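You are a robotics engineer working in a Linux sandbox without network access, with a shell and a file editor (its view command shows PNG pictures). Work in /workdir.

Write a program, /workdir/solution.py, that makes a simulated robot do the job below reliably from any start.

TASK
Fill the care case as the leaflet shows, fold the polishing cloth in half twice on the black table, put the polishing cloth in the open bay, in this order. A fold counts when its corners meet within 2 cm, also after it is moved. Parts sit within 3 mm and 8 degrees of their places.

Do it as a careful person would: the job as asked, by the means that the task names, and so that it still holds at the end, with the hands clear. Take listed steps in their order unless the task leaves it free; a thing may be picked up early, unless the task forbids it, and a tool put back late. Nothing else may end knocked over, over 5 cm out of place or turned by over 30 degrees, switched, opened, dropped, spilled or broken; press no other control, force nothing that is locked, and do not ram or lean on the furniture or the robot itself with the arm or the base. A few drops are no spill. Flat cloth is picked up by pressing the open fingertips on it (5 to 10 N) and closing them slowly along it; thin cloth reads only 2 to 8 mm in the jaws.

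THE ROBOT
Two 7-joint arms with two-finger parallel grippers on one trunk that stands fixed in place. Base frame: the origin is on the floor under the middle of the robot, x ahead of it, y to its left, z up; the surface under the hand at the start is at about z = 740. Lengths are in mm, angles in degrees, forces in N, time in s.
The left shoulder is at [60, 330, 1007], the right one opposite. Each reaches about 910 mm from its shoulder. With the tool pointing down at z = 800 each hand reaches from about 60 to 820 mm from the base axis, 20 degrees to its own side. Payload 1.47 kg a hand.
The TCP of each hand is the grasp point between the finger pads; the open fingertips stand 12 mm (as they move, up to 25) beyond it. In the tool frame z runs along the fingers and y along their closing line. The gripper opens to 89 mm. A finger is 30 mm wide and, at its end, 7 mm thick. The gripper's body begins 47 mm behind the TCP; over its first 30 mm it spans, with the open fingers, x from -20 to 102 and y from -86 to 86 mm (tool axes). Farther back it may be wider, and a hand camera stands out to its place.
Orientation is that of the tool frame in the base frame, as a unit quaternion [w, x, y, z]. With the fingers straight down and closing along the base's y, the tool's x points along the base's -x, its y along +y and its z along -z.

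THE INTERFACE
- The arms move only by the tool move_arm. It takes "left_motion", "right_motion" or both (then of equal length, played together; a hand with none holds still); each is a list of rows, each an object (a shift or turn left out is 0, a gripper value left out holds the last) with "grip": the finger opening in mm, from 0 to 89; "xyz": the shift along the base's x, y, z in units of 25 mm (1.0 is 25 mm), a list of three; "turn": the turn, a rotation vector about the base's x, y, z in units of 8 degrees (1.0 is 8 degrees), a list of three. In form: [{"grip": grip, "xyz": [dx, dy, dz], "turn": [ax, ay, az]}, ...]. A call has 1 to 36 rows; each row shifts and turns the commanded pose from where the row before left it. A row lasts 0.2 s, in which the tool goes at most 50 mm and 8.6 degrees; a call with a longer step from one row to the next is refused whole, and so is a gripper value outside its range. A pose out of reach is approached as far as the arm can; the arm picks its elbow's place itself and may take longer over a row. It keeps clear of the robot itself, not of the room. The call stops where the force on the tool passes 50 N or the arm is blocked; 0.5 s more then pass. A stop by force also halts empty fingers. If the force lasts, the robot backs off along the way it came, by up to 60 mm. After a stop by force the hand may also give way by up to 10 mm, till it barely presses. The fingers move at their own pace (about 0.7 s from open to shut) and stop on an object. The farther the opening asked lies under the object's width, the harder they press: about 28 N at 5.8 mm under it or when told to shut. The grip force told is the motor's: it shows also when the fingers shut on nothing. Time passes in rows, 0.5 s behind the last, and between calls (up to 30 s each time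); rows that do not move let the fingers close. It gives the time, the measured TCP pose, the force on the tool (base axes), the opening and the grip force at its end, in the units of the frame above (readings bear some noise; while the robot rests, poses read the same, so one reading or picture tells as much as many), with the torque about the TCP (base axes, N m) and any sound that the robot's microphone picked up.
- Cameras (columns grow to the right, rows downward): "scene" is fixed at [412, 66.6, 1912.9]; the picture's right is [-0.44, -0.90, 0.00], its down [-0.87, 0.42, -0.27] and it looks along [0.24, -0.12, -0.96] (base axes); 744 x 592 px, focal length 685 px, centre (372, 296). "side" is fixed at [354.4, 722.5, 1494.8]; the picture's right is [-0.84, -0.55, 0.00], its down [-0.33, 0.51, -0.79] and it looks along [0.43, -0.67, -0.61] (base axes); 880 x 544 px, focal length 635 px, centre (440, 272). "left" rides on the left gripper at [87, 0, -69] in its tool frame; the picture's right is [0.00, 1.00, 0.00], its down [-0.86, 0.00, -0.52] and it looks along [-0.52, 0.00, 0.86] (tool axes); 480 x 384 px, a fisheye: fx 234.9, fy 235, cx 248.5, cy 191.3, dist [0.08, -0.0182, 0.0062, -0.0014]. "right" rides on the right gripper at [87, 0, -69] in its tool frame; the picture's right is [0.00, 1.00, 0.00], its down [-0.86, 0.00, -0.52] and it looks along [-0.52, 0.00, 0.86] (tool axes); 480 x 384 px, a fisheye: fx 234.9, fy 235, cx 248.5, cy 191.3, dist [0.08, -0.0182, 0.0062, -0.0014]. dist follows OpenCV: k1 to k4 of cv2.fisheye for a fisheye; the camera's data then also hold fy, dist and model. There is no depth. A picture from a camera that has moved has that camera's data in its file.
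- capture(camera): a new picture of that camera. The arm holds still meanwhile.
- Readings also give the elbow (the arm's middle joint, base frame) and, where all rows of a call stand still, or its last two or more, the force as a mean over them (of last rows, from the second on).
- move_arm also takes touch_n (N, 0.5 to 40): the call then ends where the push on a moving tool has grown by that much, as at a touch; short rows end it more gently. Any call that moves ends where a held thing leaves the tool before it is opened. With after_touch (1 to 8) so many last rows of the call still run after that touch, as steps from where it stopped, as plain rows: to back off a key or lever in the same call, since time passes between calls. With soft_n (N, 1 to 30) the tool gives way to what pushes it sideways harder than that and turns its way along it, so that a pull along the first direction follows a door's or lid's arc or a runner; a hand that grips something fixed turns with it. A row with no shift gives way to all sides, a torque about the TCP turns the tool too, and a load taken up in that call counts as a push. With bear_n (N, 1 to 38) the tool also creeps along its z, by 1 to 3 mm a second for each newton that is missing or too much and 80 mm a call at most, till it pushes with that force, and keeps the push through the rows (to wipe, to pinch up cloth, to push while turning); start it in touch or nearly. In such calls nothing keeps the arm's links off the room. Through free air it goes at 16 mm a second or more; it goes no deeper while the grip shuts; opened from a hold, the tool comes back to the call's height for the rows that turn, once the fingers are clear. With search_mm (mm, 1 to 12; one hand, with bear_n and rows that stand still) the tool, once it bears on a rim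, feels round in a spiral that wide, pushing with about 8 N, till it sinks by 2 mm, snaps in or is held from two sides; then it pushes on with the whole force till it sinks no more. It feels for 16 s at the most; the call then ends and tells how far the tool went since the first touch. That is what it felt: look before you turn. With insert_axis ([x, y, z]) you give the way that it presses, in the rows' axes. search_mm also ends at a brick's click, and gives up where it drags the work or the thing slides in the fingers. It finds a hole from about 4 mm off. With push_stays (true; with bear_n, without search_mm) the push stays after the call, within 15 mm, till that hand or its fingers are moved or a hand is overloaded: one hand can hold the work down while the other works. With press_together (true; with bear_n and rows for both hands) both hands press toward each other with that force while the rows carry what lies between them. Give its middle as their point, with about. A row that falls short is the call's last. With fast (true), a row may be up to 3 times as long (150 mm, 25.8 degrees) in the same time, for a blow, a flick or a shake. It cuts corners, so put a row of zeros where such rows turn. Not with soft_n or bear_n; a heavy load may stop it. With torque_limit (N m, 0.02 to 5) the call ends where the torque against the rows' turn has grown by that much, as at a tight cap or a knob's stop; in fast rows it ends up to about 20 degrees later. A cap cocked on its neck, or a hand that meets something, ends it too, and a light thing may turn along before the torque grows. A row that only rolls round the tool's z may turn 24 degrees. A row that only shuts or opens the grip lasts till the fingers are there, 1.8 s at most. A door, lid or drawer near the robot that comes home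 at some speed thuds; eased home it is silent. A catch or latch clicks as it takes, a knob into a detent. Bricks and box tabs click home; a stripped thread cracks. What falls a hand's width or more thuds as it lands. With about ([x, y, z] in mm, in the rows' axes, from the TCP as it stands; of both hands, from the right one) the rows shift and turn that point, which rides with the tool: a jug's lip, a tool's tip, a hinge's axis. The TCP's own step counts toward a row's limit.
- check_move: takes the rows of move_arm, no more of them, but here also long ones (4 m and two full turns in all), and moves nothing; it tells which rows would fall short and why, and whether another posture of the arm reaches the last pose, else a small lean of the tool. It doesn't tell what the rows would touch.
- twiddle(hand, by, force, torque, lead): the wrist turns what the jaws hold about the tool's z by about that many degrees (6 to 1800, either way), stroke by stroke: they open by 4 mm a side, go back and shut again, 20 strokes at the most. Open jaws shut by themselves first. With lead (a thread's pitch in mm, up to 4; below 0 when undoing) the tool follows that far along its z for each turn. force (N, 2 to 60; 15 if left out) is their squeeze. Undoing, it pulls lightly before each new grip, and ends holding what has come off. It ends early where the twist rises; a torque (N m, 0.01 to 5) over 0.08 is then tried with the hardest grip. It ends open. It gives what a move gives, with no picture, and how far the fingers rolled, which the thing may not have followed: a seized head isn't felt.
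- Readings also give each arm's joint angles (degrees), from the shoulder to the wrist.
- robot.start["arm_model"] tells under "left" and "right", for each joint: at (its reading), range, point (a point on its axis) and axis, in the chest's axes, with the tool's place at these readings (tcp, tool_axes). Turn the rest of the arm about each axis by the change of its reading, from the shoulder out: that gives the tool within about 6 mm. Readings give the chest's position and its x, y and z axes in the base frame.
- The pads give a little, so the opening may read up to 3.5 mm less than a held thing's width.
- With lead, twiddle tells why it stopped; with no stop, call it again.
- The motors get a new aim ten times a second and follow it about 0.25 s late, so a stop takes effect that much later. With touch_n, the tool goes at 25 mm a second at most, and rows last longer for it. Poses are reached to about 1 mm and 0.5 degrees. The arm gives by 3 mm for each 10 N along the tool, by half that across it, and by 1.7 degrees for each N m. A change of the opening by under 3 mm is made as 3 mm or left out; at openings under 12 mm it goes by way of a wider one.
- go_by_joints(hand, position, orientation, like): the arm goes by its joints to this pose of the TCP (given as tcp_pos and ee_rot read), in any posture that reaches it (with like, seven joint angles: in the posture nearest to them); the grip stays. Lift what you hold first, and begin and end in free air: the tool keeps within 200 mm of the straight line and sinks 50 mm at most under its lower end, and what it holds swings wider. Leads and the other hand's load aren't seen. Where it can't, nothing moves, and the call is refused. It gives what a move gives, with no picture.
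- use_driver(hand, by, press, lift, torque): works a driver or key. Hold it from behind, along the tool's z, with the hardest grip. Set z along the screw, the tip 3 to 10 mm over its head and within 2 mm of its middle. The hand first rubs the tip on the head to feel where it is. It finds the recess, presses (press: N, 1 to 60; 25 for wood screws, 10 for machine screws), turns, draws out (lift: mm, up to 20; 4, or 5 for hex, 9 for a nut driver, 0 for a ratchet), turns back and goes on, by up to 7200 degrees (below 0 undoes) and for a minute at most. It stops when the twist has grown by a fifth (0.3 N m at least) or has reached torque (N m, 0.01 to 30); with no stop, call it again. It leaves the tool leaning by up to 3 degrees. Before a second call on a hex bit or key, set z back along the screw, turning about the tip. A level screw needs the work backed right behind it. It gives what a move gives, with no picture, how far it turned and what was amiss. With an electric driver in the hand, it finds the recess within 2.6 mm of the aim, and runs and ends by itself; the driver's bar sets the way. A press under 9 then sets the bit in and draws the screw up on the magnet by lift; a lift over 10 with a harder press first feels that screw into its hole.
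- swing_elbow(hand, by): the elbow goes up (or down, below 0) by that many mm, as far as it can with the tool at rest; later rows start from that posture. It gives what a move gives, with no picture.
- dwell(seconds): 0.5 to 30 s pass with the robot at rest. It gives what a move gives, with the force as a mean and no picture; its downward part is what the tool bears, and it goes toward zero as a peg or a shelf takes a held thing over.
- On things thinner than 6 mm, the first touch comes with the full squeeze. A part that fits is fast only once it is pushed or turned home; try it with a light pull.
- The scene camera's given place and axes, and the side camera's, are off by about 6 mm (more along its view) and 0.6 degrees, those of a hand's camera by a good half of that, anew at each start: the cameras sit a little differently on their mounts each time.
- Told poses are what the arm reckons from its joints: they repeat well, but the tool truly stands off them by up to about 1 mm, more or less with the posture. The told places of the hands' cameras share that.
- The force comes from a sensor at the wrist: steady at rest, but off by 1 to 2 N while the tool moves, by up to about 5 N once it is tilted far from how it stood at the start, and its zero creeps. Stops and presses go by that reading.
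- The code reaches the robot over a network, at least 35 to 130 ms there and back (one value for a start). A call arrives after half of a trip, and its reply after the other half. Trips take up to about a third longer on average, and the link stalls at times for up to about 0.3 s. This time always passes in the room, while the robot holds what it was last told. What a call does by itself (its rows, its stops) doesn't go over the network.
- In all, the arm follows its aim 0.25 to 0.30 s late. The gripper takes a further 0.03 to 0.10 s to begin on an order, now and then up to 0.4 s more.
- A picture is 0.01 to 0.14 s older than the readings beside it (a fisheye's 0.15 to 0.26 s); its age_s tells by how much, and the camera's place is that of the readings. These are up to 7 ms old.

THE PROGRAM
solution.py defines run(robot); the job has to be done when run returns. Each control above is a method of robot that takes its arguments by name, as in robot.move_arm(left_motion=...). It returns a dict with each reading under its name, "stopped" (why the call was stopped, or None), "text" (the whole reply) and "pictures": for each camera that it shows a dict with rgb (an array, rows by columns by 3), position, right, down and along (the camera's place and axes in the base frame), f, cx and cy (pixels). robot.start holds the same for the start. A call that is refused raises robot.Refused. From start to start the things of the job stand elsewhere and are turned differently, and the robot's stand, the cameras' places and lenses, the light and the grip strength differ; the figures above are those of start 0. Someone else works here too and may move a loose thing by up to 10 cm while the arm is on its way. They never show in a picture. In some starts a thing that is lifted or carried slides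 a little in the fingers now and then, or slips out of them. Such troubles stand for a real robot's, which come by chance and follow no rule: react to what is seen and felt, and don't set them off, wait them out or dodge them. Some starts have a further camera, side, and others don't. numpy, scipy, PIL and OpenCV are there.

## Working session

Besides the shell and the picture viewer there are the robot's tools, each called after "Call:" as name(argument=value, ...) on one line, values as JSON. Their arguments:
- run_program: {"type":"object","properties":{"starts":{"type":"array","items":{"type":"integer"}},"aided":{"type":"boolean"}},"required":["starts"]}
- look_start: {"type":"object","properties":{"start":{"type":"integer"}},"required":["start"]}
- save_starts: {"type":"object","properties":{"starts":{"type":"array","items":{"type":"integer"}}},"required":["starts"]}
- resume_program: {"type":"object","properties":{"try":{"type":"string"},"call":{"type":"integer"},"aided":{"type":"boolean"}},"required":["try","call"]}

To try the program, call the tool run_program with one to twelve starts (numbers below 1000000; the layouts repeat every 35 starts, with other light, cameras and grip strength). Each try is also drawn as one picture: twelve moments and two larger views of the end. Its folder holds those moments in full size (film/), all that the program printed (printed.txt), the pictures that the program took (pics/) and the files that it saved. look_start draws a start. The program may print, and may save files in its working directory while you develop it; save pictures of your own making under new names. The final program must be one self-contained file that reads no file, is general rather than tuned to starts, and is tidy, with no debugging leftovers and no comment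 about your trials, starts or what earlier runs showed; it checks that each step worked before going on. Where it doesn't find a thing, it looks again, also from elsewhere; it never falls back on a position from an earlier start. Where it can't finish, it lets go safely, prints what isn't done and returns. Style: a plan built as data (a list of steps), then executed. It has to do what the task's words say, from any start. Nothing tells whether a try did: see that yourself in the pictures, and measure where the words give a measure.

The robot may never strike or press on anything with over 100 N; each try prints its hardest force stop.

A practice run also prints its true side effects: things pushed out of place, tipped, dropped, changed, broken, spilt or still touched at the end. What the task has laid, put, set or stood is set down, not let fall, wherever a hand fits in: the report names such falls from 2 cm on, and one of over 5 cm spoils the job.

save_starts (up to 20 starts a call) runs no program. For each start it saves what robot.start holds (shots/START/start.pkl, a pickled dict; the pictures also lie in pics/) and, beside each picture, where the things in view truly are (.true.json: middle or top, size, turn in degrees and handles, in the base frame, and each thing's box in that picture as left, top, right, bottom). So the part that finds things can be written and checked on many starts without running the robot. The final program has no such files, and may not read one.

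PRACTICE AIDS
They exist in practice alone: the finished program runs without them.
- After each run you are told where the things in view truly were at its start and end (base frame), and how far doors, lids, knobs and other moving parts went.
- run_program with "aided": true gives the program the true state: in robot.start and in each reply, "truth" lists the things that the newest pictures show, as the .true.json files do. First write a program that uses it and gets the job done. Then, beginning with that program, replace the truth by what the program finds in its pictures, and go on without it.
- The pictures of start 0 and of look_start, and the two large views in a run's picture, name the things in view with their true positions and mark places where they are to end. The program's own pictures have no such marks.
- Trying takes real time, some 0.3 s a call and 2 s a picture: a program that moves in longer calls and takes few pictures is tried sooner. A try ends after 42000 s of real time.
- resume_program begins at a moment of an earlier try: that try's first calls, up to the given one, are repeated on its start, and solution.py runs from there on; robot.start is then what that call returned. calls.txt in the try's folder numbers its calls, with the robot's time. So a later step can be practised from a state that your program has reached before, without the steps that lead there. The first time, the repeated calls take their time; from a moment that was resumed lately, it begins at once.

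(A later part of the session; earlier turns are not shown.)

```bash
cd /workdir && cat src/g_plan.py && cat src/d_bench.py && ls runs | tail -30
```

```text
# ---------------------------------------------------------------- the plan

@dataclass(frozen=True)
class Step:
    """Work that is done until its check holds, so many times at most.

    A chained step starts from what the step before it achieved; if that is lost, the plan goes back to it.
    """
    name: str
    work: Callable
    check: Callable
    tries: int
    let_go: Callable
    chained: bool = False


def make_plan(bench):
    kit, cloth = Kit(bench), Cloth(bench)
    kit_step, cloth_step = partial(Step, let_go=kit.let_go), partial(Step, let_go=cloth.let_go, chained=True)
    return [
        kit_step("find the case", bench.find_case, lambda: bench.room is not None, 3),
        kit_step("find the parts", kit.take_stock, lambda: bool(kit.places), 2),
        *(kit_step(f"seat the {part.name}", partial(kit.advance, part), partial(kit.is_seated, part), 20) for part in PARTS),
        cloth_step("spread the cloth", cloth.open_out, cloth.lies_flat, 55, chained=False),
        cloth_step("fold the cloth", cloth.halve, cloth.lies_halved, 6),
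        cloth_step("slide the halved cloth to the edge", partial(cloth.slide_to_edge, 2), partial(cloth.overhangs, 2), 14),
        cloth_step("fold the cloth again", cloth.quarter, cloth.lies_quartered, 5),
        cloth_step("slide the folded cloth to the edge", partial(cloth.slide_to_edge, 4), partial(cloth.overhangs, 4), 14),
        cloth_step("put the cloth in the bay", cloth.stow, cloth.lies_in_bay, 5),
        cloth_step("draw the cloth off the bay's walls", cloth.centre_in_bay, cloth.clears_walls, 2)]


def attempt(action, name, *remedies):
    """The action's result. After a trouble it is false, and the remedies are tried till one of them gets through."""
    try:
        return action()
    except Exception as trouble:
        print(f"{name}: {trouble}")
    if remedies:
        attempt(remedies[0], "letting go", *remedies[1:])
    return False


def execute(plan):
    """Carry out the steps in their order. Returns those that are not done."""
    def do(action, step):
        return attempt(action, step.name, step.let_go, step.let_go)

    tries_left, i = [step.tries for step in plan], 0
    while i < len(plan):
        step = plan[i]
        if do(step.check, step):
            i += 1
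        elif not tries_left[i]:
            break
        elif step.chained and not do(plan[i - 1].check, plan[i - 1]):
            i -= 1
        else:
            tries_left[i] -= 1
            do(step.work, step)
    return plan[i:]


def run(robot):
    bench = Bench(robot)
    left_over = execute(make_plan(bench))
    attempt(bench.body.park, "take the hands away", bench.body.park)
    print("Not done: " + "; ".join(step.name for step in left_over) if left_over else "All done.")


# ---------------------------------------------------------------- the work place

INSERT_MIDDLE = np.array([0.0, 100.0, INSERT_Z])
CLEAR_Z = 865.0


def rim_points(case):
    """Points along the upper edges of the case's walls and of the divider."""
    edges = [np.linspace([-CASE_HALF[0], y], [CASE_HALF[0], y], 50) for y in DIVIDER_Y + np.array([-0.5, 0.5]) * CASE_WALL]
    for half in (CASE_HALF, CASE_HALF - CASE_WALL):
        corners = half * [[1, 1], [-1, 1], [-1, -1], [1, -1], [1, 1]]
        edges += [np.linspace(a, b, 70) for a, b in itertools.pairwise(corners)]
    return case.to_room(at(np.concatenate(edges), RIM_Z))


def heap_points(outline):
    """Points over a heap of cloth with this outline, which rises toward its middle."""
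    if outline is None:
        return np.zeros((0, 3))
    grid = Grid(box_around(outline)[0].xy, 320.0, 10.0)
    inside = cv2.fillPoly(np.zeros(grid.shape, np.uint8), [np.round(grid.pixel(outline)).astype(np.int32)], 1)
    depth = cv2.distanceTransform(inside, cv2.DIST_L2, 3) * grid.cell
    return at(grid.xy, TABLE_Z + np.minimum(1.3 * depth, 58.0))[inside > 0]


class Bench:
    """The robot at the table: what it knows of the room, and ways for the hands that keep clear of it."""

    def __init__(self, robot):
        self.body = Body(robot)
        self.room = None
        self.things = {}
        self.seated = []
        self.scene_error = np.zeros(3)

    @property
    def missing(self):
        return [part for part in PARTS if part not in self.seated]

    def overlook(self):
        self.body.park()
        view = self.body.look("scene")
        view.pos -= self.scene_error
        return view

    def overviews(self):
        """Pictures of the whole table, each with its camera: the scene camera's, then the hands' from high above."""
        body = self.body
        yield "scene", self.overlook()
        for hand, ahead in (("right", 630.0), ("right", 520.0), ("left", 580.0)):
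            body.park([OTHER[hand]])
            yield hand, body.look_from(hand, body.viewpoint(hand, [ahead, -60.0, TABLE_Z], 700.0, 0.0))

    def find_case(self):
        """Find the table and the case, and with the case how the right hand's camera truly sits on its mount."""
        body, leaflet = self.body, None
        for camera, view in self.overviews():
            room = find_room(view)
            if room is None:
                continue
            room.leaflet = leaflet = room.leaflet or leaflet
            rough = find_case(view, room)
            if rough is not None:
                break
        else:
            raise Trouble("no camera shows the table with the case")
        body.park(["left"])
        body.mount["right"] = np.zeros(6)
        target = rough.to_room(INSERT_MIDDLE)
        views = [body.look_from("right", body.viewpoint("right", target, 270.0))]
        near = slide_to_insert(views[0], rough)
        target = near.to_room(INSERT_MIDDLE)
        for turn, distance in ((100.0, 240.0), (0.0, 215.0), (-100.0, 240.0)):
            views.append(body.look_from("right", body.viewpoint("right", target, distance,
                                                                body.outward("right", target) + turn)))
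        case, mount, seen = fit_case(views, near, self.missing, calibrate=True)
        if seen < 0.35:
            raise Trouble("the case's edges do not fit its pictures")
        shift = case.xy - rough.xy
        room.near, room.left, room.right = room.near + shift[0], room.left + shift[1], room.right + shift[1]
        room.leaflet = room.leaflet and Frame(room.leaflet.xy + shift, room.leaflet.yaw)
        if camera == "scene":
            self.scene_error -= at(shift, 0.0)
        body.mount["right"], self.room = mount, room
        self.note_case(case)

    def note_case(self, case):
        self.room.case, self.things["case"] = case, rim_points(case)
        for part in self.seated:
            self.things[part] = part.seated(case).to_room(part.skin)

    def follow_case(self, view, least_shift=0.0):
        """Fit the case in a picture of the right hand's; false if it is no longer about where it was."""
        before = self.room.case
        case, _, seen = fit_case([view], before, self.missing)
        if seen > 0.25 and norm(case.to_room(INSERT_MIDDLE) - before.to_room(INSERT_MIDDLE)) >= least_shift:
            self.note_case(case)
        return seen > 0.25

    def check_case(self):
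        """Look at the case with the empty right hand, as it slides easily."""
        pose = self.body.viewpoint("right", self.room.case.to_room(INSERT_MIDDLE), 240.0)
        self.fly("right", pose, OPEN, rest=1)
        if not self.follow_case(self.body.look("right")):
            self.find_case()

    def clearance(self, pose, gap, but=()):
        """How near a hand at this pose comes to the leaflet or to any thing on the table."""
        points = np.concatenate([p for name, p in self.things.items() if name not in but])
        return min(hand_clearance(pose, gap, points), self.room.off_leaflet(hand_points(pose, gap)).min() - 15.0)

    def stances(self, hand, tip, yaws, gap, most_lean=30):
        """The poses that set both fingertips down about a place, the least awkward first.

        The hand leans only about its closing line, so that both fingers stay equally low.
        """
        out = self.body.outward(hand, tip)
        choices = sorted((rank * 4.0 + abs(lean) + abs(wrap(yaw - out)) / 40.0, out + wrap(yaw - out), lean)
                         for rank, yaw in yaws for lean in range(-most_lean, most_lean + 1, 3))
        for _, yaw, lean in choices:
            pose = Pose.by_tip(tip, yaw, lean * heading(yaw), gap).raised(15.0 * np.sin(np.radians(abs(lean))))
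            if (self.body.reaches(hand, pose) and self.body.spans(hand, pose.raised(25.0))
                    and self.clearance(pose, gap) > 3.0):
                yield pose

    def is_clear(self, way, gap):
        return all(self.clearance(a.toward(b, share), gap) > 8.0 for a, b in itertools.pairwise(way)
                   for share in np.linspace(0.05, 0.95, 16))

    def fly(self, hand, pose, gap, rest=0):
        """Take an empty hand to a pose above the things; by way of a safe height unless it is close by."""
        body = self.body
        here = body.aim[hand]
        way = [pose]
        if norm(here.pos[:2] - pose.pos[:2]) > 60.0 or not self.is_clear([here, pose], OPEN):
            start, end = (body.lifted(hand, p, max(CLEAR_Z - p.tip()[2], 0.0)) for p in (here, pose))
            ways = [[start, start.toward(end, 0.5).shifted([-bow, 0.0, 0.0]), end] for bow in (0.0, 70.0, 140.0)]
            way = next((w for w in ways if self.is_clear(w, OPEN)), ways[0]) + way
        body.move({hand: way}, grip=gap, rest=rest)

    def approach(self, poses, gap, height=CLEAR_Z):
        """Bring the hands over these poses at a safe height, then straight down to just above them."""
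        body = self.body
        body.rise(poses, height)
        body.move({h: [body.lifted(h, p, height - p.tip()[2]), p.raised(25.0)] for h, p in poses.items()}, grip=gap)
        body.move({h: p.raised(4.0) for h, p in poses.items()}, speed=80.0)
        for hand, pose in poses.items():
            body.trim(hand, pose.raised(4.0), 1.5)
031_start241
031_start242
031_start243
031_start244
031_start245
031_start246
031_start247
031_start249
031_start250
031_start251
032_start0
032_start14
032_start21
032_start239
032_start25
032_start3
032_start64
032_start8
033_start108
033_start134
033_start143
033_start169
033_start204
033_start239
033_start274
033_start29
033_start38
033_start64
033_start73
033_start99
```

```bash
cd /workdir && ls runs/033_start99 runs/033_start29 && cat runs/033_start99/printed.txt | cut -c1-220 | head -60; cat exp/e14.py; cat exp/e15.py
```

```text
runs/033_start29:
calls.txt
film
film.png
log.txt
obs
pics
printed.txt
solution.py

runs/033_start99:
calls.txt
film
film.png
log.txt
obs
pics
printed.txt
solution.py
seat the singles adapter: stopped in row 8 (left hand): the held thing left the tool; the commanded pose is now the measured one
seat the groove brush: the groove brush does not go into its pocket
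seat the groove brush: an arm fell short of its aim
seat the groove brush: an arm fell short of its aim
seat the groove brush: an arm fell short of its aim
seat the groove brush: an arm fell short of its aim
seat the groove brush: an arm fell short of its aim
seat the groove brush: an arm fell short of its aim
seat the groove brush: an arm fell short of its aim
seat the groove brush: an arm fell short of its aim
seat the groove brush: an arm fell short of its aim
seat the groove brush: an arm fell short of its aim
seat the groove brush: an arm fell short of its aim
seat the groove brush: an arm fell short of its aim
seat the groove brush: an arm fell short of its aim
seat the groove brush: an arm fell short of its aim
seat the groove brush: an arm fell short of its aim
seat the groove brush: an arm fell short of its aim
seat the groove brush: an arm fell short of its aim
seat the groove brush: an arm fell short of its aim
Not done: seat the groove brush; spread the cloth; fold the cloth; slide the halved cloth to the edge; fold the cloth again; slide the folded cloth to the edge; put the cloth in the bay; draw the cloth off the bay's wall
# logging only; works without aid
import time, os, pickle, traceback
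LOG=open('log.txt','w'); T0=time.time()
def log(*a): _print(*a,file=LOG,flush=True)
_print=print
def print(*a): log('SAYS',*a); _print(*a)
def r0(a,n=0): return np.round(np.asarray(a,float),n).astype(int if n==0 else float).tolist()
_Body=Body
class Body(_Body):
    k=0; truth=[]
    def send(s,rows,**kw):
        st=super().send(rows,**kw); n=s.now
        extra=[l for l in n['text'].split('\n') if not l.startswith(('left_','right_','time','chest')) and 'allow a turn' not in l]
        who=[f.name for f in traceback.extract_stack()[:-1] if f.name not in('move','set_grip','_play','<genexpr>','g','press','rub','carry_both')][-1]
        log(f"  [{n['time']:.1f} r{time.time()-T0:.0f}] {who}",*[f"{h[0]} {r0(n[h+'_tcp_pos'],1)} y{s.measured(h).yaw:.0f} l{norm(s.measured(h).lean):.0f} F{n[h+'_force']} g{n[h+'_finger_gap']} J{r0(n[h+'_joint angles'])}".replace(', ',',') for h in rows],' '.join(extra)[:170])
        return st
    def look(s,camera,tag=''):
        r=s.robot.capture(camera=camera); s.k+=1
        p=r['pictures'][camera]
        tag=tag or [f.name for f in traceback.extract_stack()[:-1] if f.name not in('look_from','g')][-1]
        os.makedirs('obs',exist_ok=True)
        try:
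            pickle.dump(dict(pic={k:v for k,v in p.items() if k!='rgb'},file=sorted(f for f in os.listdir('pics') if f.endswith(camera+'.png'))[-1],cam=camera,tag=tag,truth=r.get('truth',[]),now={k:v for k,v in s.now.items() if k not in('pictures','truth','text','arm_model')},mount=s.mount.get(camera),room=globals().get('CC') and CC.bench.room and dict(near=CC.bench.room.near,left=CC.bench.room.left,case=(CC.bench.room.case.xy,CC.bench.room.case.yaw))),open(f'obs/{s.k:03d}.pkl','wb'))
        except Exception as e: log('  LOGERR',repr(e))
        log(f'  pic {s.k} {camera} {tag}')
        v=View(p)
        return v.remounted(s.mount[camera]) if camera in HANDS else v
def W(cls,name,after):
    f=getattr(cls,name)
    def g(s,*a,**k):
        r=f(s,*a,**k)
        try: after(s,r,*a)
        except Exception as e: log('  LOGERR',name,repr(e))
        return r
    g.__name__=name; setattr(cls,name,g)
def hs(g): return g and [f"{h[0]}:{r0(x.pose.tip()[:2])} c{x.cost}{'+' if x.way>0 else '-'} l{norm(x.pose.lean):.0f}" for h,x in g.holds.items()]+list(g.aside)
def pl(p): return f'{r0(p.pos,1)} tilt {p.tilt:.0f}'
W(Cloth,'choose_grasp',lambda s,r:log('CHOSE',hs(r)))
W(Cloth,'pinch',lambda s,r,p,*a:log('  PINCH',r0(a,1),[s.body.gap(h) for h in p]))
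W(Cloth,'hang',lambda s,r,t:log('HANG',round(r),[s.body.gap(h) for h in HANDS]))
W(Cloth,'smooth',lambda s,r:log('SMOOTHED patience',s.patience))
W(Cloth,'fetch',lambda s,r:log('FETCH'))
W(Cloth,'rub',lambda s,r,g,st,f:f==3.0 and log('PULL',[r0(p.tip()[:2]-s.middle) for p in st[0][1].values()]))
W(Cloth,'clamp_lean',lambda s,r,g:log('LEAN',r,list(g)))
W(Cloth,'clamp',lambda s,r,c,*e:log('CLAMP',r,{h:(r0(v),s.body.gap(h)) for h,v in c[r[0]].items()}))
W(Cloth,'far_end',lambda s,r,*a:log('FAR',r0(r,1),r0(s.edge.to_local(s.body.aim[s.hand].tip()))))
W(Cloth,'landings',lambda s,r,*a:log('LANDINGS',[(a,r0(bearing(b)-s.bay.yaw),r0(c[-1].yaw),r0(c[-1].lean)) for a,b,c in r]))
W(Cloth,'slide_to_edge',lambda s,r,*a:log('SLID',a))
W(Cloth,'survey',lambda s,r:log('SEEN',s.layers,r0(sides_of(r.tips)),'whole',r0(sides_of(r.whole_tips)),'D',round(r.shear),round(r.cover,2),'pic',s.body.k,f"t{s.body.now['time']:.0f} r{time.time()-T0:.0f}"))
W(Cloth,'halve',lambda s,r:log('OPEN SIDE',s.open_side))
W(Bench,'find_case',lambda s,r:log('CASE',r0(s.room.case.xy,1),r0(s.room.case.yaw,1),'near',round(s.room.near,1),'left',round(s.room.left,1)))
W(Kit,'measure',lambda s,r,h,p,*a:log('MEASURE',p.name,h,r,p in s.places and pl(s.places[p])))
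W(Kit,'take',lambda s,r,t:log('TOOK',t.grip.part.name,t.hand,t.grip.pitch,t.into_case,s.body.gap(t.hand)))
W(Kit,'sink',lambda s,r,*a:log('SINK',round(r,1)))
W(Kit,'press_on',lambda s,r,spot,pose:log('PRESS',round(r,1),'lean',r0(norm(pose.lean))))
W(Kit,'shove',lambda s,r,h,p:log('SHOVE',h,p.name))
_attempt=attempt
def attempt(action,name,*rem):
    fn=getattr(getattr(action,'func',action),'__name__','')
    def a():
        try: return action()
        except Trouble: raise
        except Exception: log('BUG',traceback.format_exc()); raise
    r=_attempt(a,name,*rem)
    if fn in('advance','halve','quarter','stow','centre_in_bay','take_stock'): log('DID',name,f't{BB.now["time"]:.0f} r{time.time()-T0:.0f}')
    if fn in('overhangs',) and r: log('OVERHANGS',r0(CC.corners),'edge',r0(CC.edge.xy,1))
    return r
_cinit=Cloth.__init__
def cinit(s,bench):
    global CC,BB
    _cinit(s,bench); CC=s; BB=bench.body
Cloth.__init__=cinit
N=int(os.getcwd().split('start')[1].split('_')[0])
_ov=Bench.overviews
def ov(s):
    for k,(c,v) in enumerate(_ov(s)):
        if k>={99:1,134:2,38:1,73:3}.get(N,0): log('OVERVIEW',k,c); yield c,v
Bench.overviews=ov
def tr(s):
    t={x['name']:x for x in s.body.last_truth}.get('polishing cloth')
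    if t:
        c=np.array(t['own_corners']); return f"TRUE {r0([norm(a-b) for a,b in itertools.combinations(c,2)])} local {r0(s.edge.to_local(c)-[0,0,740])}"
class Spy:
    def __init__(s,r): s.r=r
    def __getattr__(s,k): return getattr(s.r,k)
    def capture(s,**k):
        r=s.r.capture(**k); BB.last_truth=r.get('truth',[]); return r
_run=run
def run(robot): _run(Spy(robot))
W(Cloth,'survey',lambda s,r:s.layers>1 and log('   ',tr(s)))
W(Cloth,'far_end',lambda s,r,*a:log('   ',tr(s)))
```

```bash
cd /workdir && cat src/e_parts.py
```

```text
# ---------------------------------------------------------------- the parts

STEEP_PITCHES = [0, 8, -8, 16, -16, 24, -24, 30, -30, 36, -36]
ALL_PITCHES = STEEP_PITCHES + [sign * pitch for pitch in (44, 52, 60, 70, 90, 115, 128, 136, 144, 152, 165, 180) for sign in (1, -1)]
LETTING_GO, SEATED, NEARLY_SEATED, CAUGHT = 5.0, 2.6, 5.0, 16.0
TILTS = (0.0, 90.0, 180.0)
# Where a part is tried when it stands on its pocket's rim: along the fingers' width and along their closing line.
PROBES = sorted((2.2 * (i * heading(0.0) + j * heading(60.0)) for i, j in itertools.product(range(-4, 5), repeat=2)),
                key=lambda probe: norm(probe * [0.7, 1.0]))[1:21]
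SPIRAL = [radius * heading(45.0 * i) for i, radius in enumerate([*np.linspace(0.0, 3.8, 7), *[3.8] * 9, 2.0, 0.0, 0.0, 0.0])]


@dataclass(frozen=True)
class Grip:
    """A way to hold a part: the angle from its downward axis to the fingers, and whether by the ends of its length."""
    part: Part
    pitch: float
    by_ends: bool = False

    @property
    def from_above(self):
        return abs(self.pitch) < 45.0

    @property
    def width(self):
        if self.from_above and not self.by_ends:
            return 2.0 * next(band[3] for band in self.part.bands if band[1] > self.part.grip_height + 2.0)
        return 2.0 * self.part.half[0 if self.by_ends else 1]

    def poses(self, placement, yaw_near):
        """The hand's poses all round the part at which its closing line is about level."""
        part = self.part
        spins = np.arange(0.0, 360.0, 180.0 if part.long else 15.0) + 90.0 * self.by_ends
        spot = placement.to_room([0.0, 0.0, part.grip_height - part.height / 2 if self.from_above else 1.0])
        depth = (0.0 if self.from_above else min(6.0, part.half[1] - 9.0)) - tip_length(self.width)
        for spin in spins:
            rot = placement.rot * Rotation.from_euler("xyz", [180.0, self.pitch, spin], degrees=True)
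            _, closing, finger = rot.as_matrix().T
            if abs(closing[2]) < (0.45 if part.long else 0.2) and finger[2] < -0.3:
                yield Pose.of(spot + depth * finger, rot, yaw_near)


@dataclass(frozen=True)
class Stance:
    """A hand's pose at a part, how far its fingers open there, and how far it must stay above that pose."""
    cost: float
    pose: Pose
    gap: float
    short: float
    placement: Placement


@dataclass(frozen=True)
class Transfer:
    hand: str
    grip: Grip
    pick: Stance
    put: Stance
    into_case: bool


class Kit:
    """Finds the parts and brings them into their pockets."""

    def __init__(self, bench):
        self.bench, self.body = bench, bench.body
        self.places = {}
        self.upset = set()
        self.doubts = []
        self.heap = np.zeros((0, 3))
        self.lost_at = None
        self.holding = None
        self.misses, self.pressed, self.leeway = 0, False, SEATED

    # -- looking

    def note(self, part, placement):
        self.places[part] = placement
        self.bench.things[part] = placement.to_room(part.skin)

    def forget(self, part, xy):
        """From now on the part may be anywhere about this place, and may have fallen over."""
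        self.places.pop(part, None)
        self.bench.things.pop(part, None)
        self.upset.add(part)
        self.lost_at = xy[:2]

    def scan(self, view, wanted=None):
        """Note the parts that a picture shows upright, and the wanted one however it lies."""
        bench, room, sight = self.bench, self.bench.room, Sight(view)
        near = view.dist is not None
        grid = Grid(view.pos, 330.0, 4.0) if near else room.grid(4.0)
        tilts = {part: TILTS if part is wanted else (0.0,) for part in bench.missing
                 if part is wanted or part not in self.upset}
        for part, find in spot_parts(sight, room, tilts, {p: p.seated(room.case) for p in bench.seated}, grid).items():
            before = self.places.get(part)
            doubted = any(p is part and norm(pos[:2] - find.placement.pos[:2]) < 30.0 for p, pos in self.doubts)
            if before is None:
                trusted = find.likeness > (0.7 if doubted else LEAST_LIKENESS)
            else:
                trusted = near and not doubted and find.likeness > SURE_LIKENESS and norm(before.pos - view.pos) < 420.0
            if trusted:
                self.note(part, find.placement)
        return sight

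    def views_of_table(self):
        """Pictures from the scene camera and from the hands, first of where a part was lost."""
        body, room = self.body, self.bench.room
        spots = [(np.array([room.near + ahead, room.left - aside]), 400.0) for aside in range(210, 1200, 290)
                 for ahead in (130.0, 340.0)]
        if self.lost_at is not None:
            spots = [(self.lost_at, 330.0)] + sorted(spots, key=lambda spot: norm(spot[0] - self.lost_at))
        for i, (xy, distance) in enumerate(spots):
            if i == (self.lost_at is not None):
                yield self.bench.overlook()
            hand = "left" if xy[1] > 0.0 else "right"
            pose = body.viewpoint(hand, at(xy, TABLE_Z), distance)
            if body.spans(hand, pose) and self.bench.clearance(pose, OPEN) > 10.0:
                body.park([OTHER[hand]])
                yield body.look_from(hand, pose)

    def take_stock(self):
        """Find the heap of cloth and the parts, before anything is carried past them."""
        for i, view in enumerate(itertools.islice(self.views_of_table(), 7)):
            self.scan(view)
            if i == 0:
                self.heap = heap_points(find_cloth(view, self.bench.room, TABLE_Z + 12.0, 3.0)[0])
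            if i >= 2 and len(self.places) == len(self.bench.missing):
                break

    def search(self, part):
        for view in self.views_of_table():
            self.scan(view, part if part in self.upset else None)
            if part in self.places:
                return
        self.doubts = []
        self.upset.add(part)
        raise Trouble(f"the {part.name} is nowhere to be seen")

    def measure(self, hand, part, hovers):
        """Look closely from two poses. Returns whether the part is there and now known well enough to be taken."""
        room, sights = self.bench.room, []
        for pose in hovers:
            expected = self.places[part]
            self.bench.fly(hand, pose, OPEN, rest=1)
            sights.append(self.scan(self.body.look(hand)))
            if norm(self.places[part].pos - expected.pos) > 25.0:
                return False
        xy = self.places[part].pos[:2]
        upright = [find_near(sight, room, part, 0.0, xy, 20.0) for sight in sights]
        if (part not in self.upset and self.on_bare_table(xy) and min(find.likeness for find in upright) > LEAST_LIKENESS
                and norm(upright[0].placement.pos - upright[1].placement.pos) < 16.0):
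            self.note(part, cross_bearings(sights, part, [find.placement for find in upright]))
            return True
        find = self.examine(part, sights, xy)
        if find.likeness < LEAST_LIKENESS:
            self.give_up_place(part)
        if find.likeness > LEAST_LIKENESS * (1.0 if self.on_bare_table(xy) else 0.4):
            self.note(part, find.placement)
        return part in self.places

    def examine(self, part, sights, xy):
        """How a part lies that may have fallen over or onto something."""
        guesses = [find_near(sight, self.bench.room, part, tilt, xy, 30.0).placement for sight in sights for tilt in TILTS]
        guesses += [end_for_end(sight, part, guess) for sight, guess in zip(sights, guesses[1::3])]
        fits = sorted((fit_level(sights, part, guess) for guess in guesses), key=partial(credit, sights, part), reverse=True)
        if self.on_bare_table(fits[0].placement.pos):
            return fits[0]
        return triangulate(sights, part, [find.placement for find in fits])

    def give_up_place(self, part):
        self.doubts.append((part, self.places[part].pos))
        self.forget(part, self.places[part].pos)

    def on_bare_table(self, xy):
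        return self.bench.room.case.outside(xy, CASE_HALF) > 10.0 and self.off_heap(xy) > 5.0

    def off_heap(self, xy):
        return np.linalg.norm(self.heap[:, :2] - xy[..., None, :2], axis=-1).min(-1, initial=999.0)

    # -- planning

    def stance(self, hand, grip, placement, taking):
        """The least awkward pose for taking or for leaving a part, or None."""
        body, bench, part = self.body, self.bench, grip.part
        out = body.outward(hand, placement.pos)
        support = bench.room.support(placement.pos[:2], part)
        sunk = support == FLOOR_Z and bench.room.case.to_local(placement.pos)[1] > DIVIDER_Y
        options = ([(24.0, 0.0, 0.0), (12.0, 0.0, 2.0), (6.0, 0.0, 4.0), (6.0, 5.0, 7.0)] if taking else
                   [(LETTING_GO, short, short / 3.0) for short in (0.0, 3.0, 6.0, 9.0)[:4 if sunk else 1]])
        found = []
        for pose in grip.poses(placement, out):
            if not (body.reaches(hand, pose) and body.spans(hand, pose.raised(50.0), 2.0)):
                continue
            for wider, short, cost in options:
                gap, low = min(grip.width + wider, OPEN), pose.raised(short)
                room = min(bench.clearance(p, gap, [part]) for p in (low, low.raised(30.0)))
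                if room > 1.2 and hand_points(low, grip.width)[:, 2].min() > (INSERT_Z if sunk else support) + 0.8:
                    cost += (norm(pose.lean) / 10.0 + abs(pose.yaw - out) / 70.0 + abs(pose.yaw - body.aim[hand].yaw) / 150.0
                             + max(5.0 - room, 0.0) / 1.5 + max(4.0 - hand_clearance(low, gap, self.heap), 0.0) / 3.0)
                    found.append(Stance(cost, pose, gap, short, placement))
                    break
        return min(found, key=lambda stance: stance.cost, default=None)

    def free_spots(self, hand, part, near):
        """Places on the bare table, with room all round, that this hand and the right one reach."""
        bench = self.bench
        places = Grid([bench.room.near + 250.0, 0.0], np.array([200.0, 600.0]), 20.0).xy.reshape(-1, 2)
        far = {h: np.linalg.norm(places - self.body.shoulder[h][:2], axis=1) for h in HANDS}
        places = places[bench.room.free(places, 45.0) & (far["right"] > 380.0) & (np.maximum(far["right"], far[hand]) < 675.0)]
        things = np.concatenate([self.heap] + [points[::4] for thing, points in bench.things.items() if thing is not part])
        room = np.minimum(np.linalg.norm(places[:, None] - things[:, :2], axis=-1).min(1), bench.room.inside(places) + 10.0)
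        order = np.argsort(np.linalg.norm(places - near[:2], axis=1) + 10.0 * np.maximum(55.0 + part.half[0] - room, 0.0))
        return places[order[room[order] > part.half[0] + 12.0]][:24:8]

    def grips(self, part, pitches):
        return [Grip(part, pitch, by_ends) for pitch in pitches for by_ends in (False, True)[:1 + bool(part.long)]]

    def best_transfer(self, hand, grips, placement, goals, into_case=False):
        """The least awkward way to take a part from a placement to the first possible one of these goals, or None."""
        best = (np.inf, None)
        for grip in grips:
            if placement.tilt < 5.0 and abs(grip.pitch) / 5.0 > best[0]:
                break
            pick = self.stance(hand, grip, placement, True)
            put = pick and next(filter(None, (self.stance(hand, grip, goal, False) for goal in goals)), None)
            if put and pick.cost + put.cost + 4.0 * grip.by_ends < best[0]:
                best = (pick.cost + put.cost + 4.0 * grip.by_ends, Transfer(hand, grip, pick, put, into_case))
        return best[1]

    def seatings(self, part):
        """The grips with which a part can be brought into its pocket, each with the hand's stance there."""
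        seat = part.seated(self.bench.room.case)
        stances = {grip: stance for grip in self.grips(part, STEEP_PITCHES) if (stance := self.stance("right", grip, seat, False))}
        if not stances:
            raise Trouble(f"the hand does not fit at the pocket of the {part.name}")
        return {grip: stance for grip, stance in stances.items() if abs(grip.pitch) <= part.most_pitch} or stances

    def hands_by_distance(self, part):
        return sorted(HANDS, key=lambda hand: norm(self.places[part].pos - self.body.shoulder[hand]))

    def plan(self, part):
        """A transfer into the pocket; failing that, one to a place from which the part can be seated or righted; or None."""
        now, seating = self.places[part], list(self.seatings(part))
        transfer = self.best_transfer("right", seating, now, [part.seated(self.bench.room.case)], True) if now.tilt < 20.0 else None
        next_grips = {0.0: seating, 90.0: self.grips(part, [-60]), 180.0: self.grips(part, [-152])}
        for tilt, hand in itertools.product(TILTS, self.hands_by_distance(part)):
            if transfer is None and tilt < now.tilt + 45.0:
                goals = (part.resting(xy, TABLE_Z, self.body.outward("right", xy) + turn, tilt)
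                         for xy in self.free_spots(hand, part, now.pos)
                         for turn in (range(0, 360, 45) if tilt else range(0, 180, 45) if part.long else [0.0]))
                useful = (goal for goal in goals if any(self.stance("right", grip, goal, True) for grip in next_grips[tilt]))
                transfer = self.best_transfer(hand, self.grips(part, ALL_PITCHES), now, list(itertools.islice(useful, 8)))
        return transfer

    # -- handling

    def is_seated(self, part):
        return part in self.bench.seated

    def advance(self, part):
        """Bring a part into its pocket, or to a place from which that can be done."""
        hand, transfer = self.close_in(part)
        off = self.places[part].pos - part.seated(self.bench.room.case).pos
        if not self.pressed and norm(off[:2]) < 8.0 and off[2] < 12.0 and self.places[part].tilt < 24.0:
            self.press_home(part, min(self.seatings(part).values(), key=lambda stance: stance.cost).pose)
        elif transfer is None or self.misses >= 3:
            self.shove(hand, part)
        else:
            self.take(transfer)
            self.carry(transfer)
            (self.insert if transfer.into_case else self.set_down)(transfer)

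    def hovers(self, hand, part, transfer):
        """Two poses over the part from which the hand's camera sees it at a slant and from different sides."""
        body, middle = self.body, self.places[part].pos
        tip = at(middle, max(self.bench.things[part][:, 2].max() + 25.0, TABLE_Z + 70.0))
        pick = transfer.pick.pose if transfer else body.reaching(hand, tip, body.outward(hand, tip))
        poses = [body.reaching(hand, tip + [0.0, 0.0, higher], pick.yaw + turn, lean=lean)
                 for lean in (np.zeros(2), pick.lean) for higher in (0.0, 50.0) for turn in range(-120, 121, 40)]
        poses = [p for p in poses if body.reaches(hand, p) and self.bench.clearance(p, OPEN) > 10.0]
        if not poses and not transfer:
            self.give_up_place(part)
            raise Trouble(f"the {part.name} seems to be out of reach")

        def merit(pair):
            first, last = (unit(pose.pos + pose.axes @ CAMERA_AT - middle)[:2] for pose in pair)
            turning = abs(body.aim[hand].yaw - pair[0].yaw) + abs(pair[0].yaw - pair[1].yaw) + abs(pair[1].yaw - pick.yaw)
            awkward = turning + sum(pose.pos[2] + norm(pose.lean) for pose in pair)
            return min(norm(first), norm(last), 0.42) * min(abs(across(unit(first)) @ unit(last)), 0.9) - awkward / 4000.0

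        return max(itertools.product(poses or [body.lifted(hand, pick, tip[2] - pick.tip()[2])], repeat=2), key=merit)

    def close_in(self, part):
        """Bring a hand over the part and measure it from there. Returns the hand and its transfer, if there is one.

        The hand that will take the part measures it, unless each hand's measure keeps calling for the other.
        """
        body = self.body
        for looks in range(6):
            if part not in self.places:
                self.search(part)
            first = self.plan(part)
            hand = first.hand if first else self.hands_by_distance(part)[0]
            if body.is_wound(hand):
                body.park([hand])
            hovers = self.hovers(hand, part, first)
            if hand == "right" or body.aim["right"].pos[1] > -150.0 or not all(
                    body.apart({"left": hover, "right": body.aim["right"]}) for hover in hovers):
                body.park([OTHER[hand]])
            if self.measure(hand, part, hovers):
                transfer = self.plan(part)
                if transfer is None or transfer.hand == hand:
                    return hand, transfer
                if looks >= 2:
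                    body.park([hand])
                    return transfer.hand, transfer
        raise Trouble(f"the {part.name} is not where it was seen")

    def shoves(self, hand, part, top):
        """The shifts by which a part may be drawn toward its pocket or toward open ground, the most useful first."""
        bench, case = self.bench, self.bench.room.case
        points, middle = bench.things[part][::5, :2], self.places[part].pos
        in_case = case.outside(middle, CASE_HALF) < 0.0
        if norm(case.to_room(part.pocket) - middle[:2]) < 20.0:
            way = case.to_room(part.pocket) - top[:2]
        elif in_case:
            way = case.to_room([0.0, BAY_Y]) - top[:2]
        else:
            way = next(iter(self.free_spots(hand, part, middle)), self.body.shoulder[hand][:2]) - top[:2]
        others = KDTree(np.concatenate([skin[:, :2] for thing, skin in bench.things.items() if thing is not part]))

        def use(shift):
            return 0.3 * shift @ unit(way) + (0.0 if in_case else min(others.query(points + shift / 2)[0].min(), 30.0))

        shifts = [heading(bearing(way) + turn) * np.clip(norm(way), 10.0, 34.0) for turn in range(0, 360, 30)]
        return sorted((shift for shift in shifts if bench.room.inside(middle[:2] + shift) > min(bench.room.inside(middle), 40.0) - 1.0),
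                      key=use, reverse=True)

    def shove(self, hand, part):
        """Press lightly on a part that can't be taken as it lies, and draw it along."""
        body, bench = self.body, self.bench
        points, middle = bench.things[part], self.places[part].pos
        top = points[points[:, 2] > points[:, 2].max() - 2.0].mean(0)
        leans = [np.zeros(2), *(20.0 * heading(90.0 * i) for i in range(4))]
        options = ((body.reaching(hand, top + at(-shift / 4, 20.0), body.aim[hand].yaw + turn, lean=lean).raised(-20.0), at(shift, 0.0))
                   for shift in self.shoves(hand, part, top) for lean in leans for turn in sorted(range(-180, 181, 30), key=abs))
        pose, shift = next(((p, shift) for p, shift in options if body.reaches(hand, p)
                            and all(bench.clearance(q, 0.0, [part]) > 1.5 for q in (p, p.shifted(shift)))), (None, None))
        self.misses, self.pressed = 0, False
        if pose is None:
            self.give_up_place(part)
            raise Trouble(f"no hand gets at the {part.name} where it is")
        bench.fly(hand, pose.raised(20.0), 0.0, rest=2)
        self.forget(part, middle + shift)
        if body.move({hand: pose.raised(-12.0)}, speed=25.0, touch_n=3.0):
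            body.press({hand: [pose.shifted(share * shift) for share in [*np.linspace(0.0, 1.0, 12), 1.0, 1.0]]}, [0.0] * 14, 3.0)
        body.rise([hand], CLEAR_Z)

    def has_hold(self, transfer):
        return -4.6 < self.body.gap(transfer.hand) - transfer.grip.width < 6.0

    def take(self, transfer):
        body, hand, grip, pick = self.body, transfer.hand, transfer.grip, transfer.pick
        above = pick.pose.raised(self.bench.things[grip.part][:, 2].max() + 14.0 - pick.pose.tip(pick.gap)[2])
        self.bench.fly(hand, above, pick.gap)
        body.trim(hand, above)
        self.forget(grip.part, pick.pose.pos)
        self.misses, self.pressed = self.misses + 1, False
        if body.move({hand: pick.pose.raised(pick.short)}, speed=25.0, touch_n=6.0):
            raise Trouble(f"the hand met something on its way down to the {grip.part.name}")
        body.set_grip(hand, [grip.width - 6.0])
        if not self.has_hold(transfer):
            raise Trouble(f"the fingers closed without the {grip.part.name}")
        self.holding, self.misses = transfer, 0

    def carry(self, transfer):
        """Take the part to just above its goal, no higher than the things on the way ask for."""
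        body, bench, hand, pick = self.body, self.bench, transfer.hand, transfer.pick
        start, end = body.aim[hand], transfer.put.pose
        load = (pick.placement.to_room(transfer.grip.part.skin[::5]) - start.pos) @ start.axes
        things = KDTree(np.concatenate([self.heap, *bench.things.values()]))

        def risen(pose, floor):
            return pose.raised(floor - (pose.pos + load @ pose.axes.T)[:, 2].min())

        def clear(pose):
            return (things.query(pose.pos + load @ pose.axes.T)[0].min() > 18.0
                    and bench.clearance(pose, transfer.grip.width) > 3.0)

        shares = np.linspace(0.0, 1.0, 3 + int(max(norm(end.pos - start.pos) / 25.0, abs(end.yaw - start.yaw) / 12.0)))
        for bow in (0.0, 70.0, 140.0):
            way = [start.toward(end, s).shifted([-bow * np.sin(np.pi * s), 0.0, 0.0]) for s in shares]
            floors = np.array([next((z for z in (765.0, 800.0, 828.0, 866.0) if clear(risen(p, z))), np.inf) for p in way])
            if np.isfinite(floors[1:-1]).all():
                break
        floors = ndimage.maximum_filter1d(np.minimum(floors, 866.0), 3)
        floors = np.minimum(np.maximum.accumulate(floors), np.maximum.accumulate(floors[::-1])[::-1])
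        way = [body.lifted(hand, pose, risen(pose, floor).pos[2] - pose.pos[2]) for pose, floor in zip(way, floors)]
        body.move({hand: way[0]}, speed=100.0)
        body.move({hand: way[1:]}, speed=180.0, rest=1)

    def lower(self, hand, pose, above, short=0.0):
        """Lower the held part by touch. Returns how far above the pose the hand has stopped."""
        body = self.body
        body.move({hand: pose.raised(above)}, speed=80.0)
        body.trim(hand, pose.raised(above))
        body.move({hand: pose.raised(short or -5.0)}, speed=25.0, touch_n=4.0)
        return body.measured(hand).pos[2] - pose.pos[2]

    def release(self, transfer):
        body, hand = self.body, transfer.hand
        body.set_grip(hand, [min(transfer.grip.width + LETTING_GO + 8.0 * (not transfer.into_case), OPEN)])
        self.holding = None
        top = transfer.put.placement.to_room(transfer.grip.part.skin)[:, 2].max()
        body.move({hand: body.aim[hand].raised(top + 30.0 - body.aim[hand].tip()[2])}, speed=80.0)

    def set_down(self, transfer):
        high = self.lower(transfer.hand, transfer.put.pose, 20.0)
        self.release(transfer)
        self.note(transfer.grip.part, transfer.put.placement)
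        if abs(high) < 4.0 and transfer.put.placement.tilt < 1.0:
            self.upset.discard(transfer.grip.part)

    def insert(self, transfer):
        """Look at the case once more, lower the part into its pocket, and make sure that it is down."""
        body, bench, part, put = self.body, self.bench, transfer.grip.part, transfer.put
        if not bench.follow_case(body.look("right"), 4.0):
            self.put_aside()
            bench.find_case()
            return
        goal = part.seated(bench.room.case)
        pose = min(transfer.grip.poses(goal, put.pose.yaw), key=lambda p: abs(p.yaw - put.pose.yaw))
        pose = pose.raised(transfer.pick.short)
        high = self.sink(pose, max(put.short - transfer.pick.short, 0.0))
        if high > 12.0:
            raise Trouble(f"the {part.name} does not go into its pocket")
        self.release(transfer)
        self.note(part, goal.nudged(np.array([0.0, 0.0, max(high, 0.0), 0.0, 0.0, 0.0])))
        self.press_home(part, pose)

    def sink(self, pose, short):
        """Lower the held part into its pocket, trying round about while it stands on the rim. Returns its height."""
        body = self.body
        rim = self.lower("right", pose, INSERT_Z - FLOOR_Z + 16.0, short)
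        there, high = pose, rim
        for probe in PROBES:
            if high < max(12.0, rim - 7.0):
                break
            there = pose.shifted(at(probe @ Frame(np.zeros(2), pose.yaw).axes, 0.0))
            body.move({"right": [body.aim["right"].at_height(pose.pos[2] + rim + 2.5), there.raised(rim + 2.5)]},
                      speed=30.0, rest=1)
            body.move({"right": there.raised(short or -5.0)}, speed=20.0, touch_n=5.0)
            high = body.measured("right").pos[2] - pose.pos[2]
        if short + 2.0 < high < max(12.0, rim - 7.0):
            body.move({"right": there.raised(short or -5.0)}, speed=20.0, touch_n=10.0)
        return body.measured("right").pos[2] - pose.pos[2]

    def press_home(self, part, pose):
        """Press on the part in its pocket with shut fingers, a long one at both ends. It is seated once it is felt to be down.

        The arm's own reckoning of its height may be off: a small excess is put up with once the part has been set in anew.
        """
        bench = self.bench
        self.body.park(["left"])
        for _ in range(3):
            bench.check_case()
            heights = [self.press_on(at(bench.room.case.to_room(np.add(part.pocket, [along, 0.0])), FLOOR_Z + part.height), pose)
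                       for along in (-0.65 * part.long, 0.65 * part.long)[:1 + bool(part.long)]]
            if np.abs(heights).max() < self.leeway:
                del self.places[part]
                bench.seated.append(part)
                bench.note_case(bench.room.case)
                self.pressed = False
                return
            if not any(SEATED <= high < CAUGHT for high in heights):
                break
        if np.abs(heights).max() < NEARLY_SEATED:
            self.leeway = min(self.leeway + 1.5, NEARLY_SEATED)
        self.pressed = True
        self.upset.add(part)

    def press_on(self, spot, pose):
        """How far above a spot the fingers are stopped. A part that is caught a little high is then rubbed round."""
        body, top = self.body, Pose.by_tip(spot, pose.yaw, pose.lean)
        top = top.shifted(15.0 * min(norm(pose.lean) / 10.0, 1.0) * np.sign(top.axes[2, 0]) * top.axes[:, 0])
        self.bench.fly("right", top.raised(26.0), 0.0, rest=2)
        body.move({"right": top.raised(-7.0)}, speed=25.0, touch_n=8.0)
        high = body.measured("right").pos[2] - top.pos[2]
        if SEATED <= high < CAUGHT:
            body.press({"right": [top.shifted(at(xy, 0.0)) for xy in SPIRAL]}, [0.0] * len(SPIRAL), 4.0)
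        body.move({"right": top.raised(30.0)}, speed=80.0)
        return high

    def put_aside(self):
        """Stand the held part on a free spot of the table."""
        transfer = self.holding
        hand, grip, part = transfer.hand, transfer.grip, transfer.grip.part
        here = self.body.aim[hand]
        goals = [part.resting(xy, TABLE_Z, bearing(transfer.put.placement.rot.apply([1.0, 0.0, 0.0])),
                              transfer.put.placement.tilt) for xy in self.free_spots(hand, part, transfer.pick.pose.pos)]
        put = next(filter(None, (self.stance(hand, grip, goal, False) for goal in goals)), transfer.pick)
        transfer = replace(transfer, put=put, into_case=False)
        height = CLEAR_Z + 60.0
        self.body.move({hand: [self.body.lifted(hand, p, height - p.tip()[2]) for p in (here, put.pose)]}, speed=180.0)
        self.set_down(transfer)

    def let_go(self):
        """After a trouble: set down a part that is still held, or note where it got lost, and lift the hands."""
        body, transfer = self.body, self.holding
        if transfer and self.has_hold(transfer) and not body.slipped:
            self.put_aside()
        elif transfer:
            self.lost_at, self.doubts = body.aim[transfer.hand].pos[:2], []
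        self.holding = None
        for hand in HANDS:
            if body.aim[hand].tip()[2] < CLEAR_Z - 1.0:
                body.set_grip(hand, [min(body.gap(hand) + 12.0, OPEN)])
                body.rise([hand], CLEAR_Z)
```

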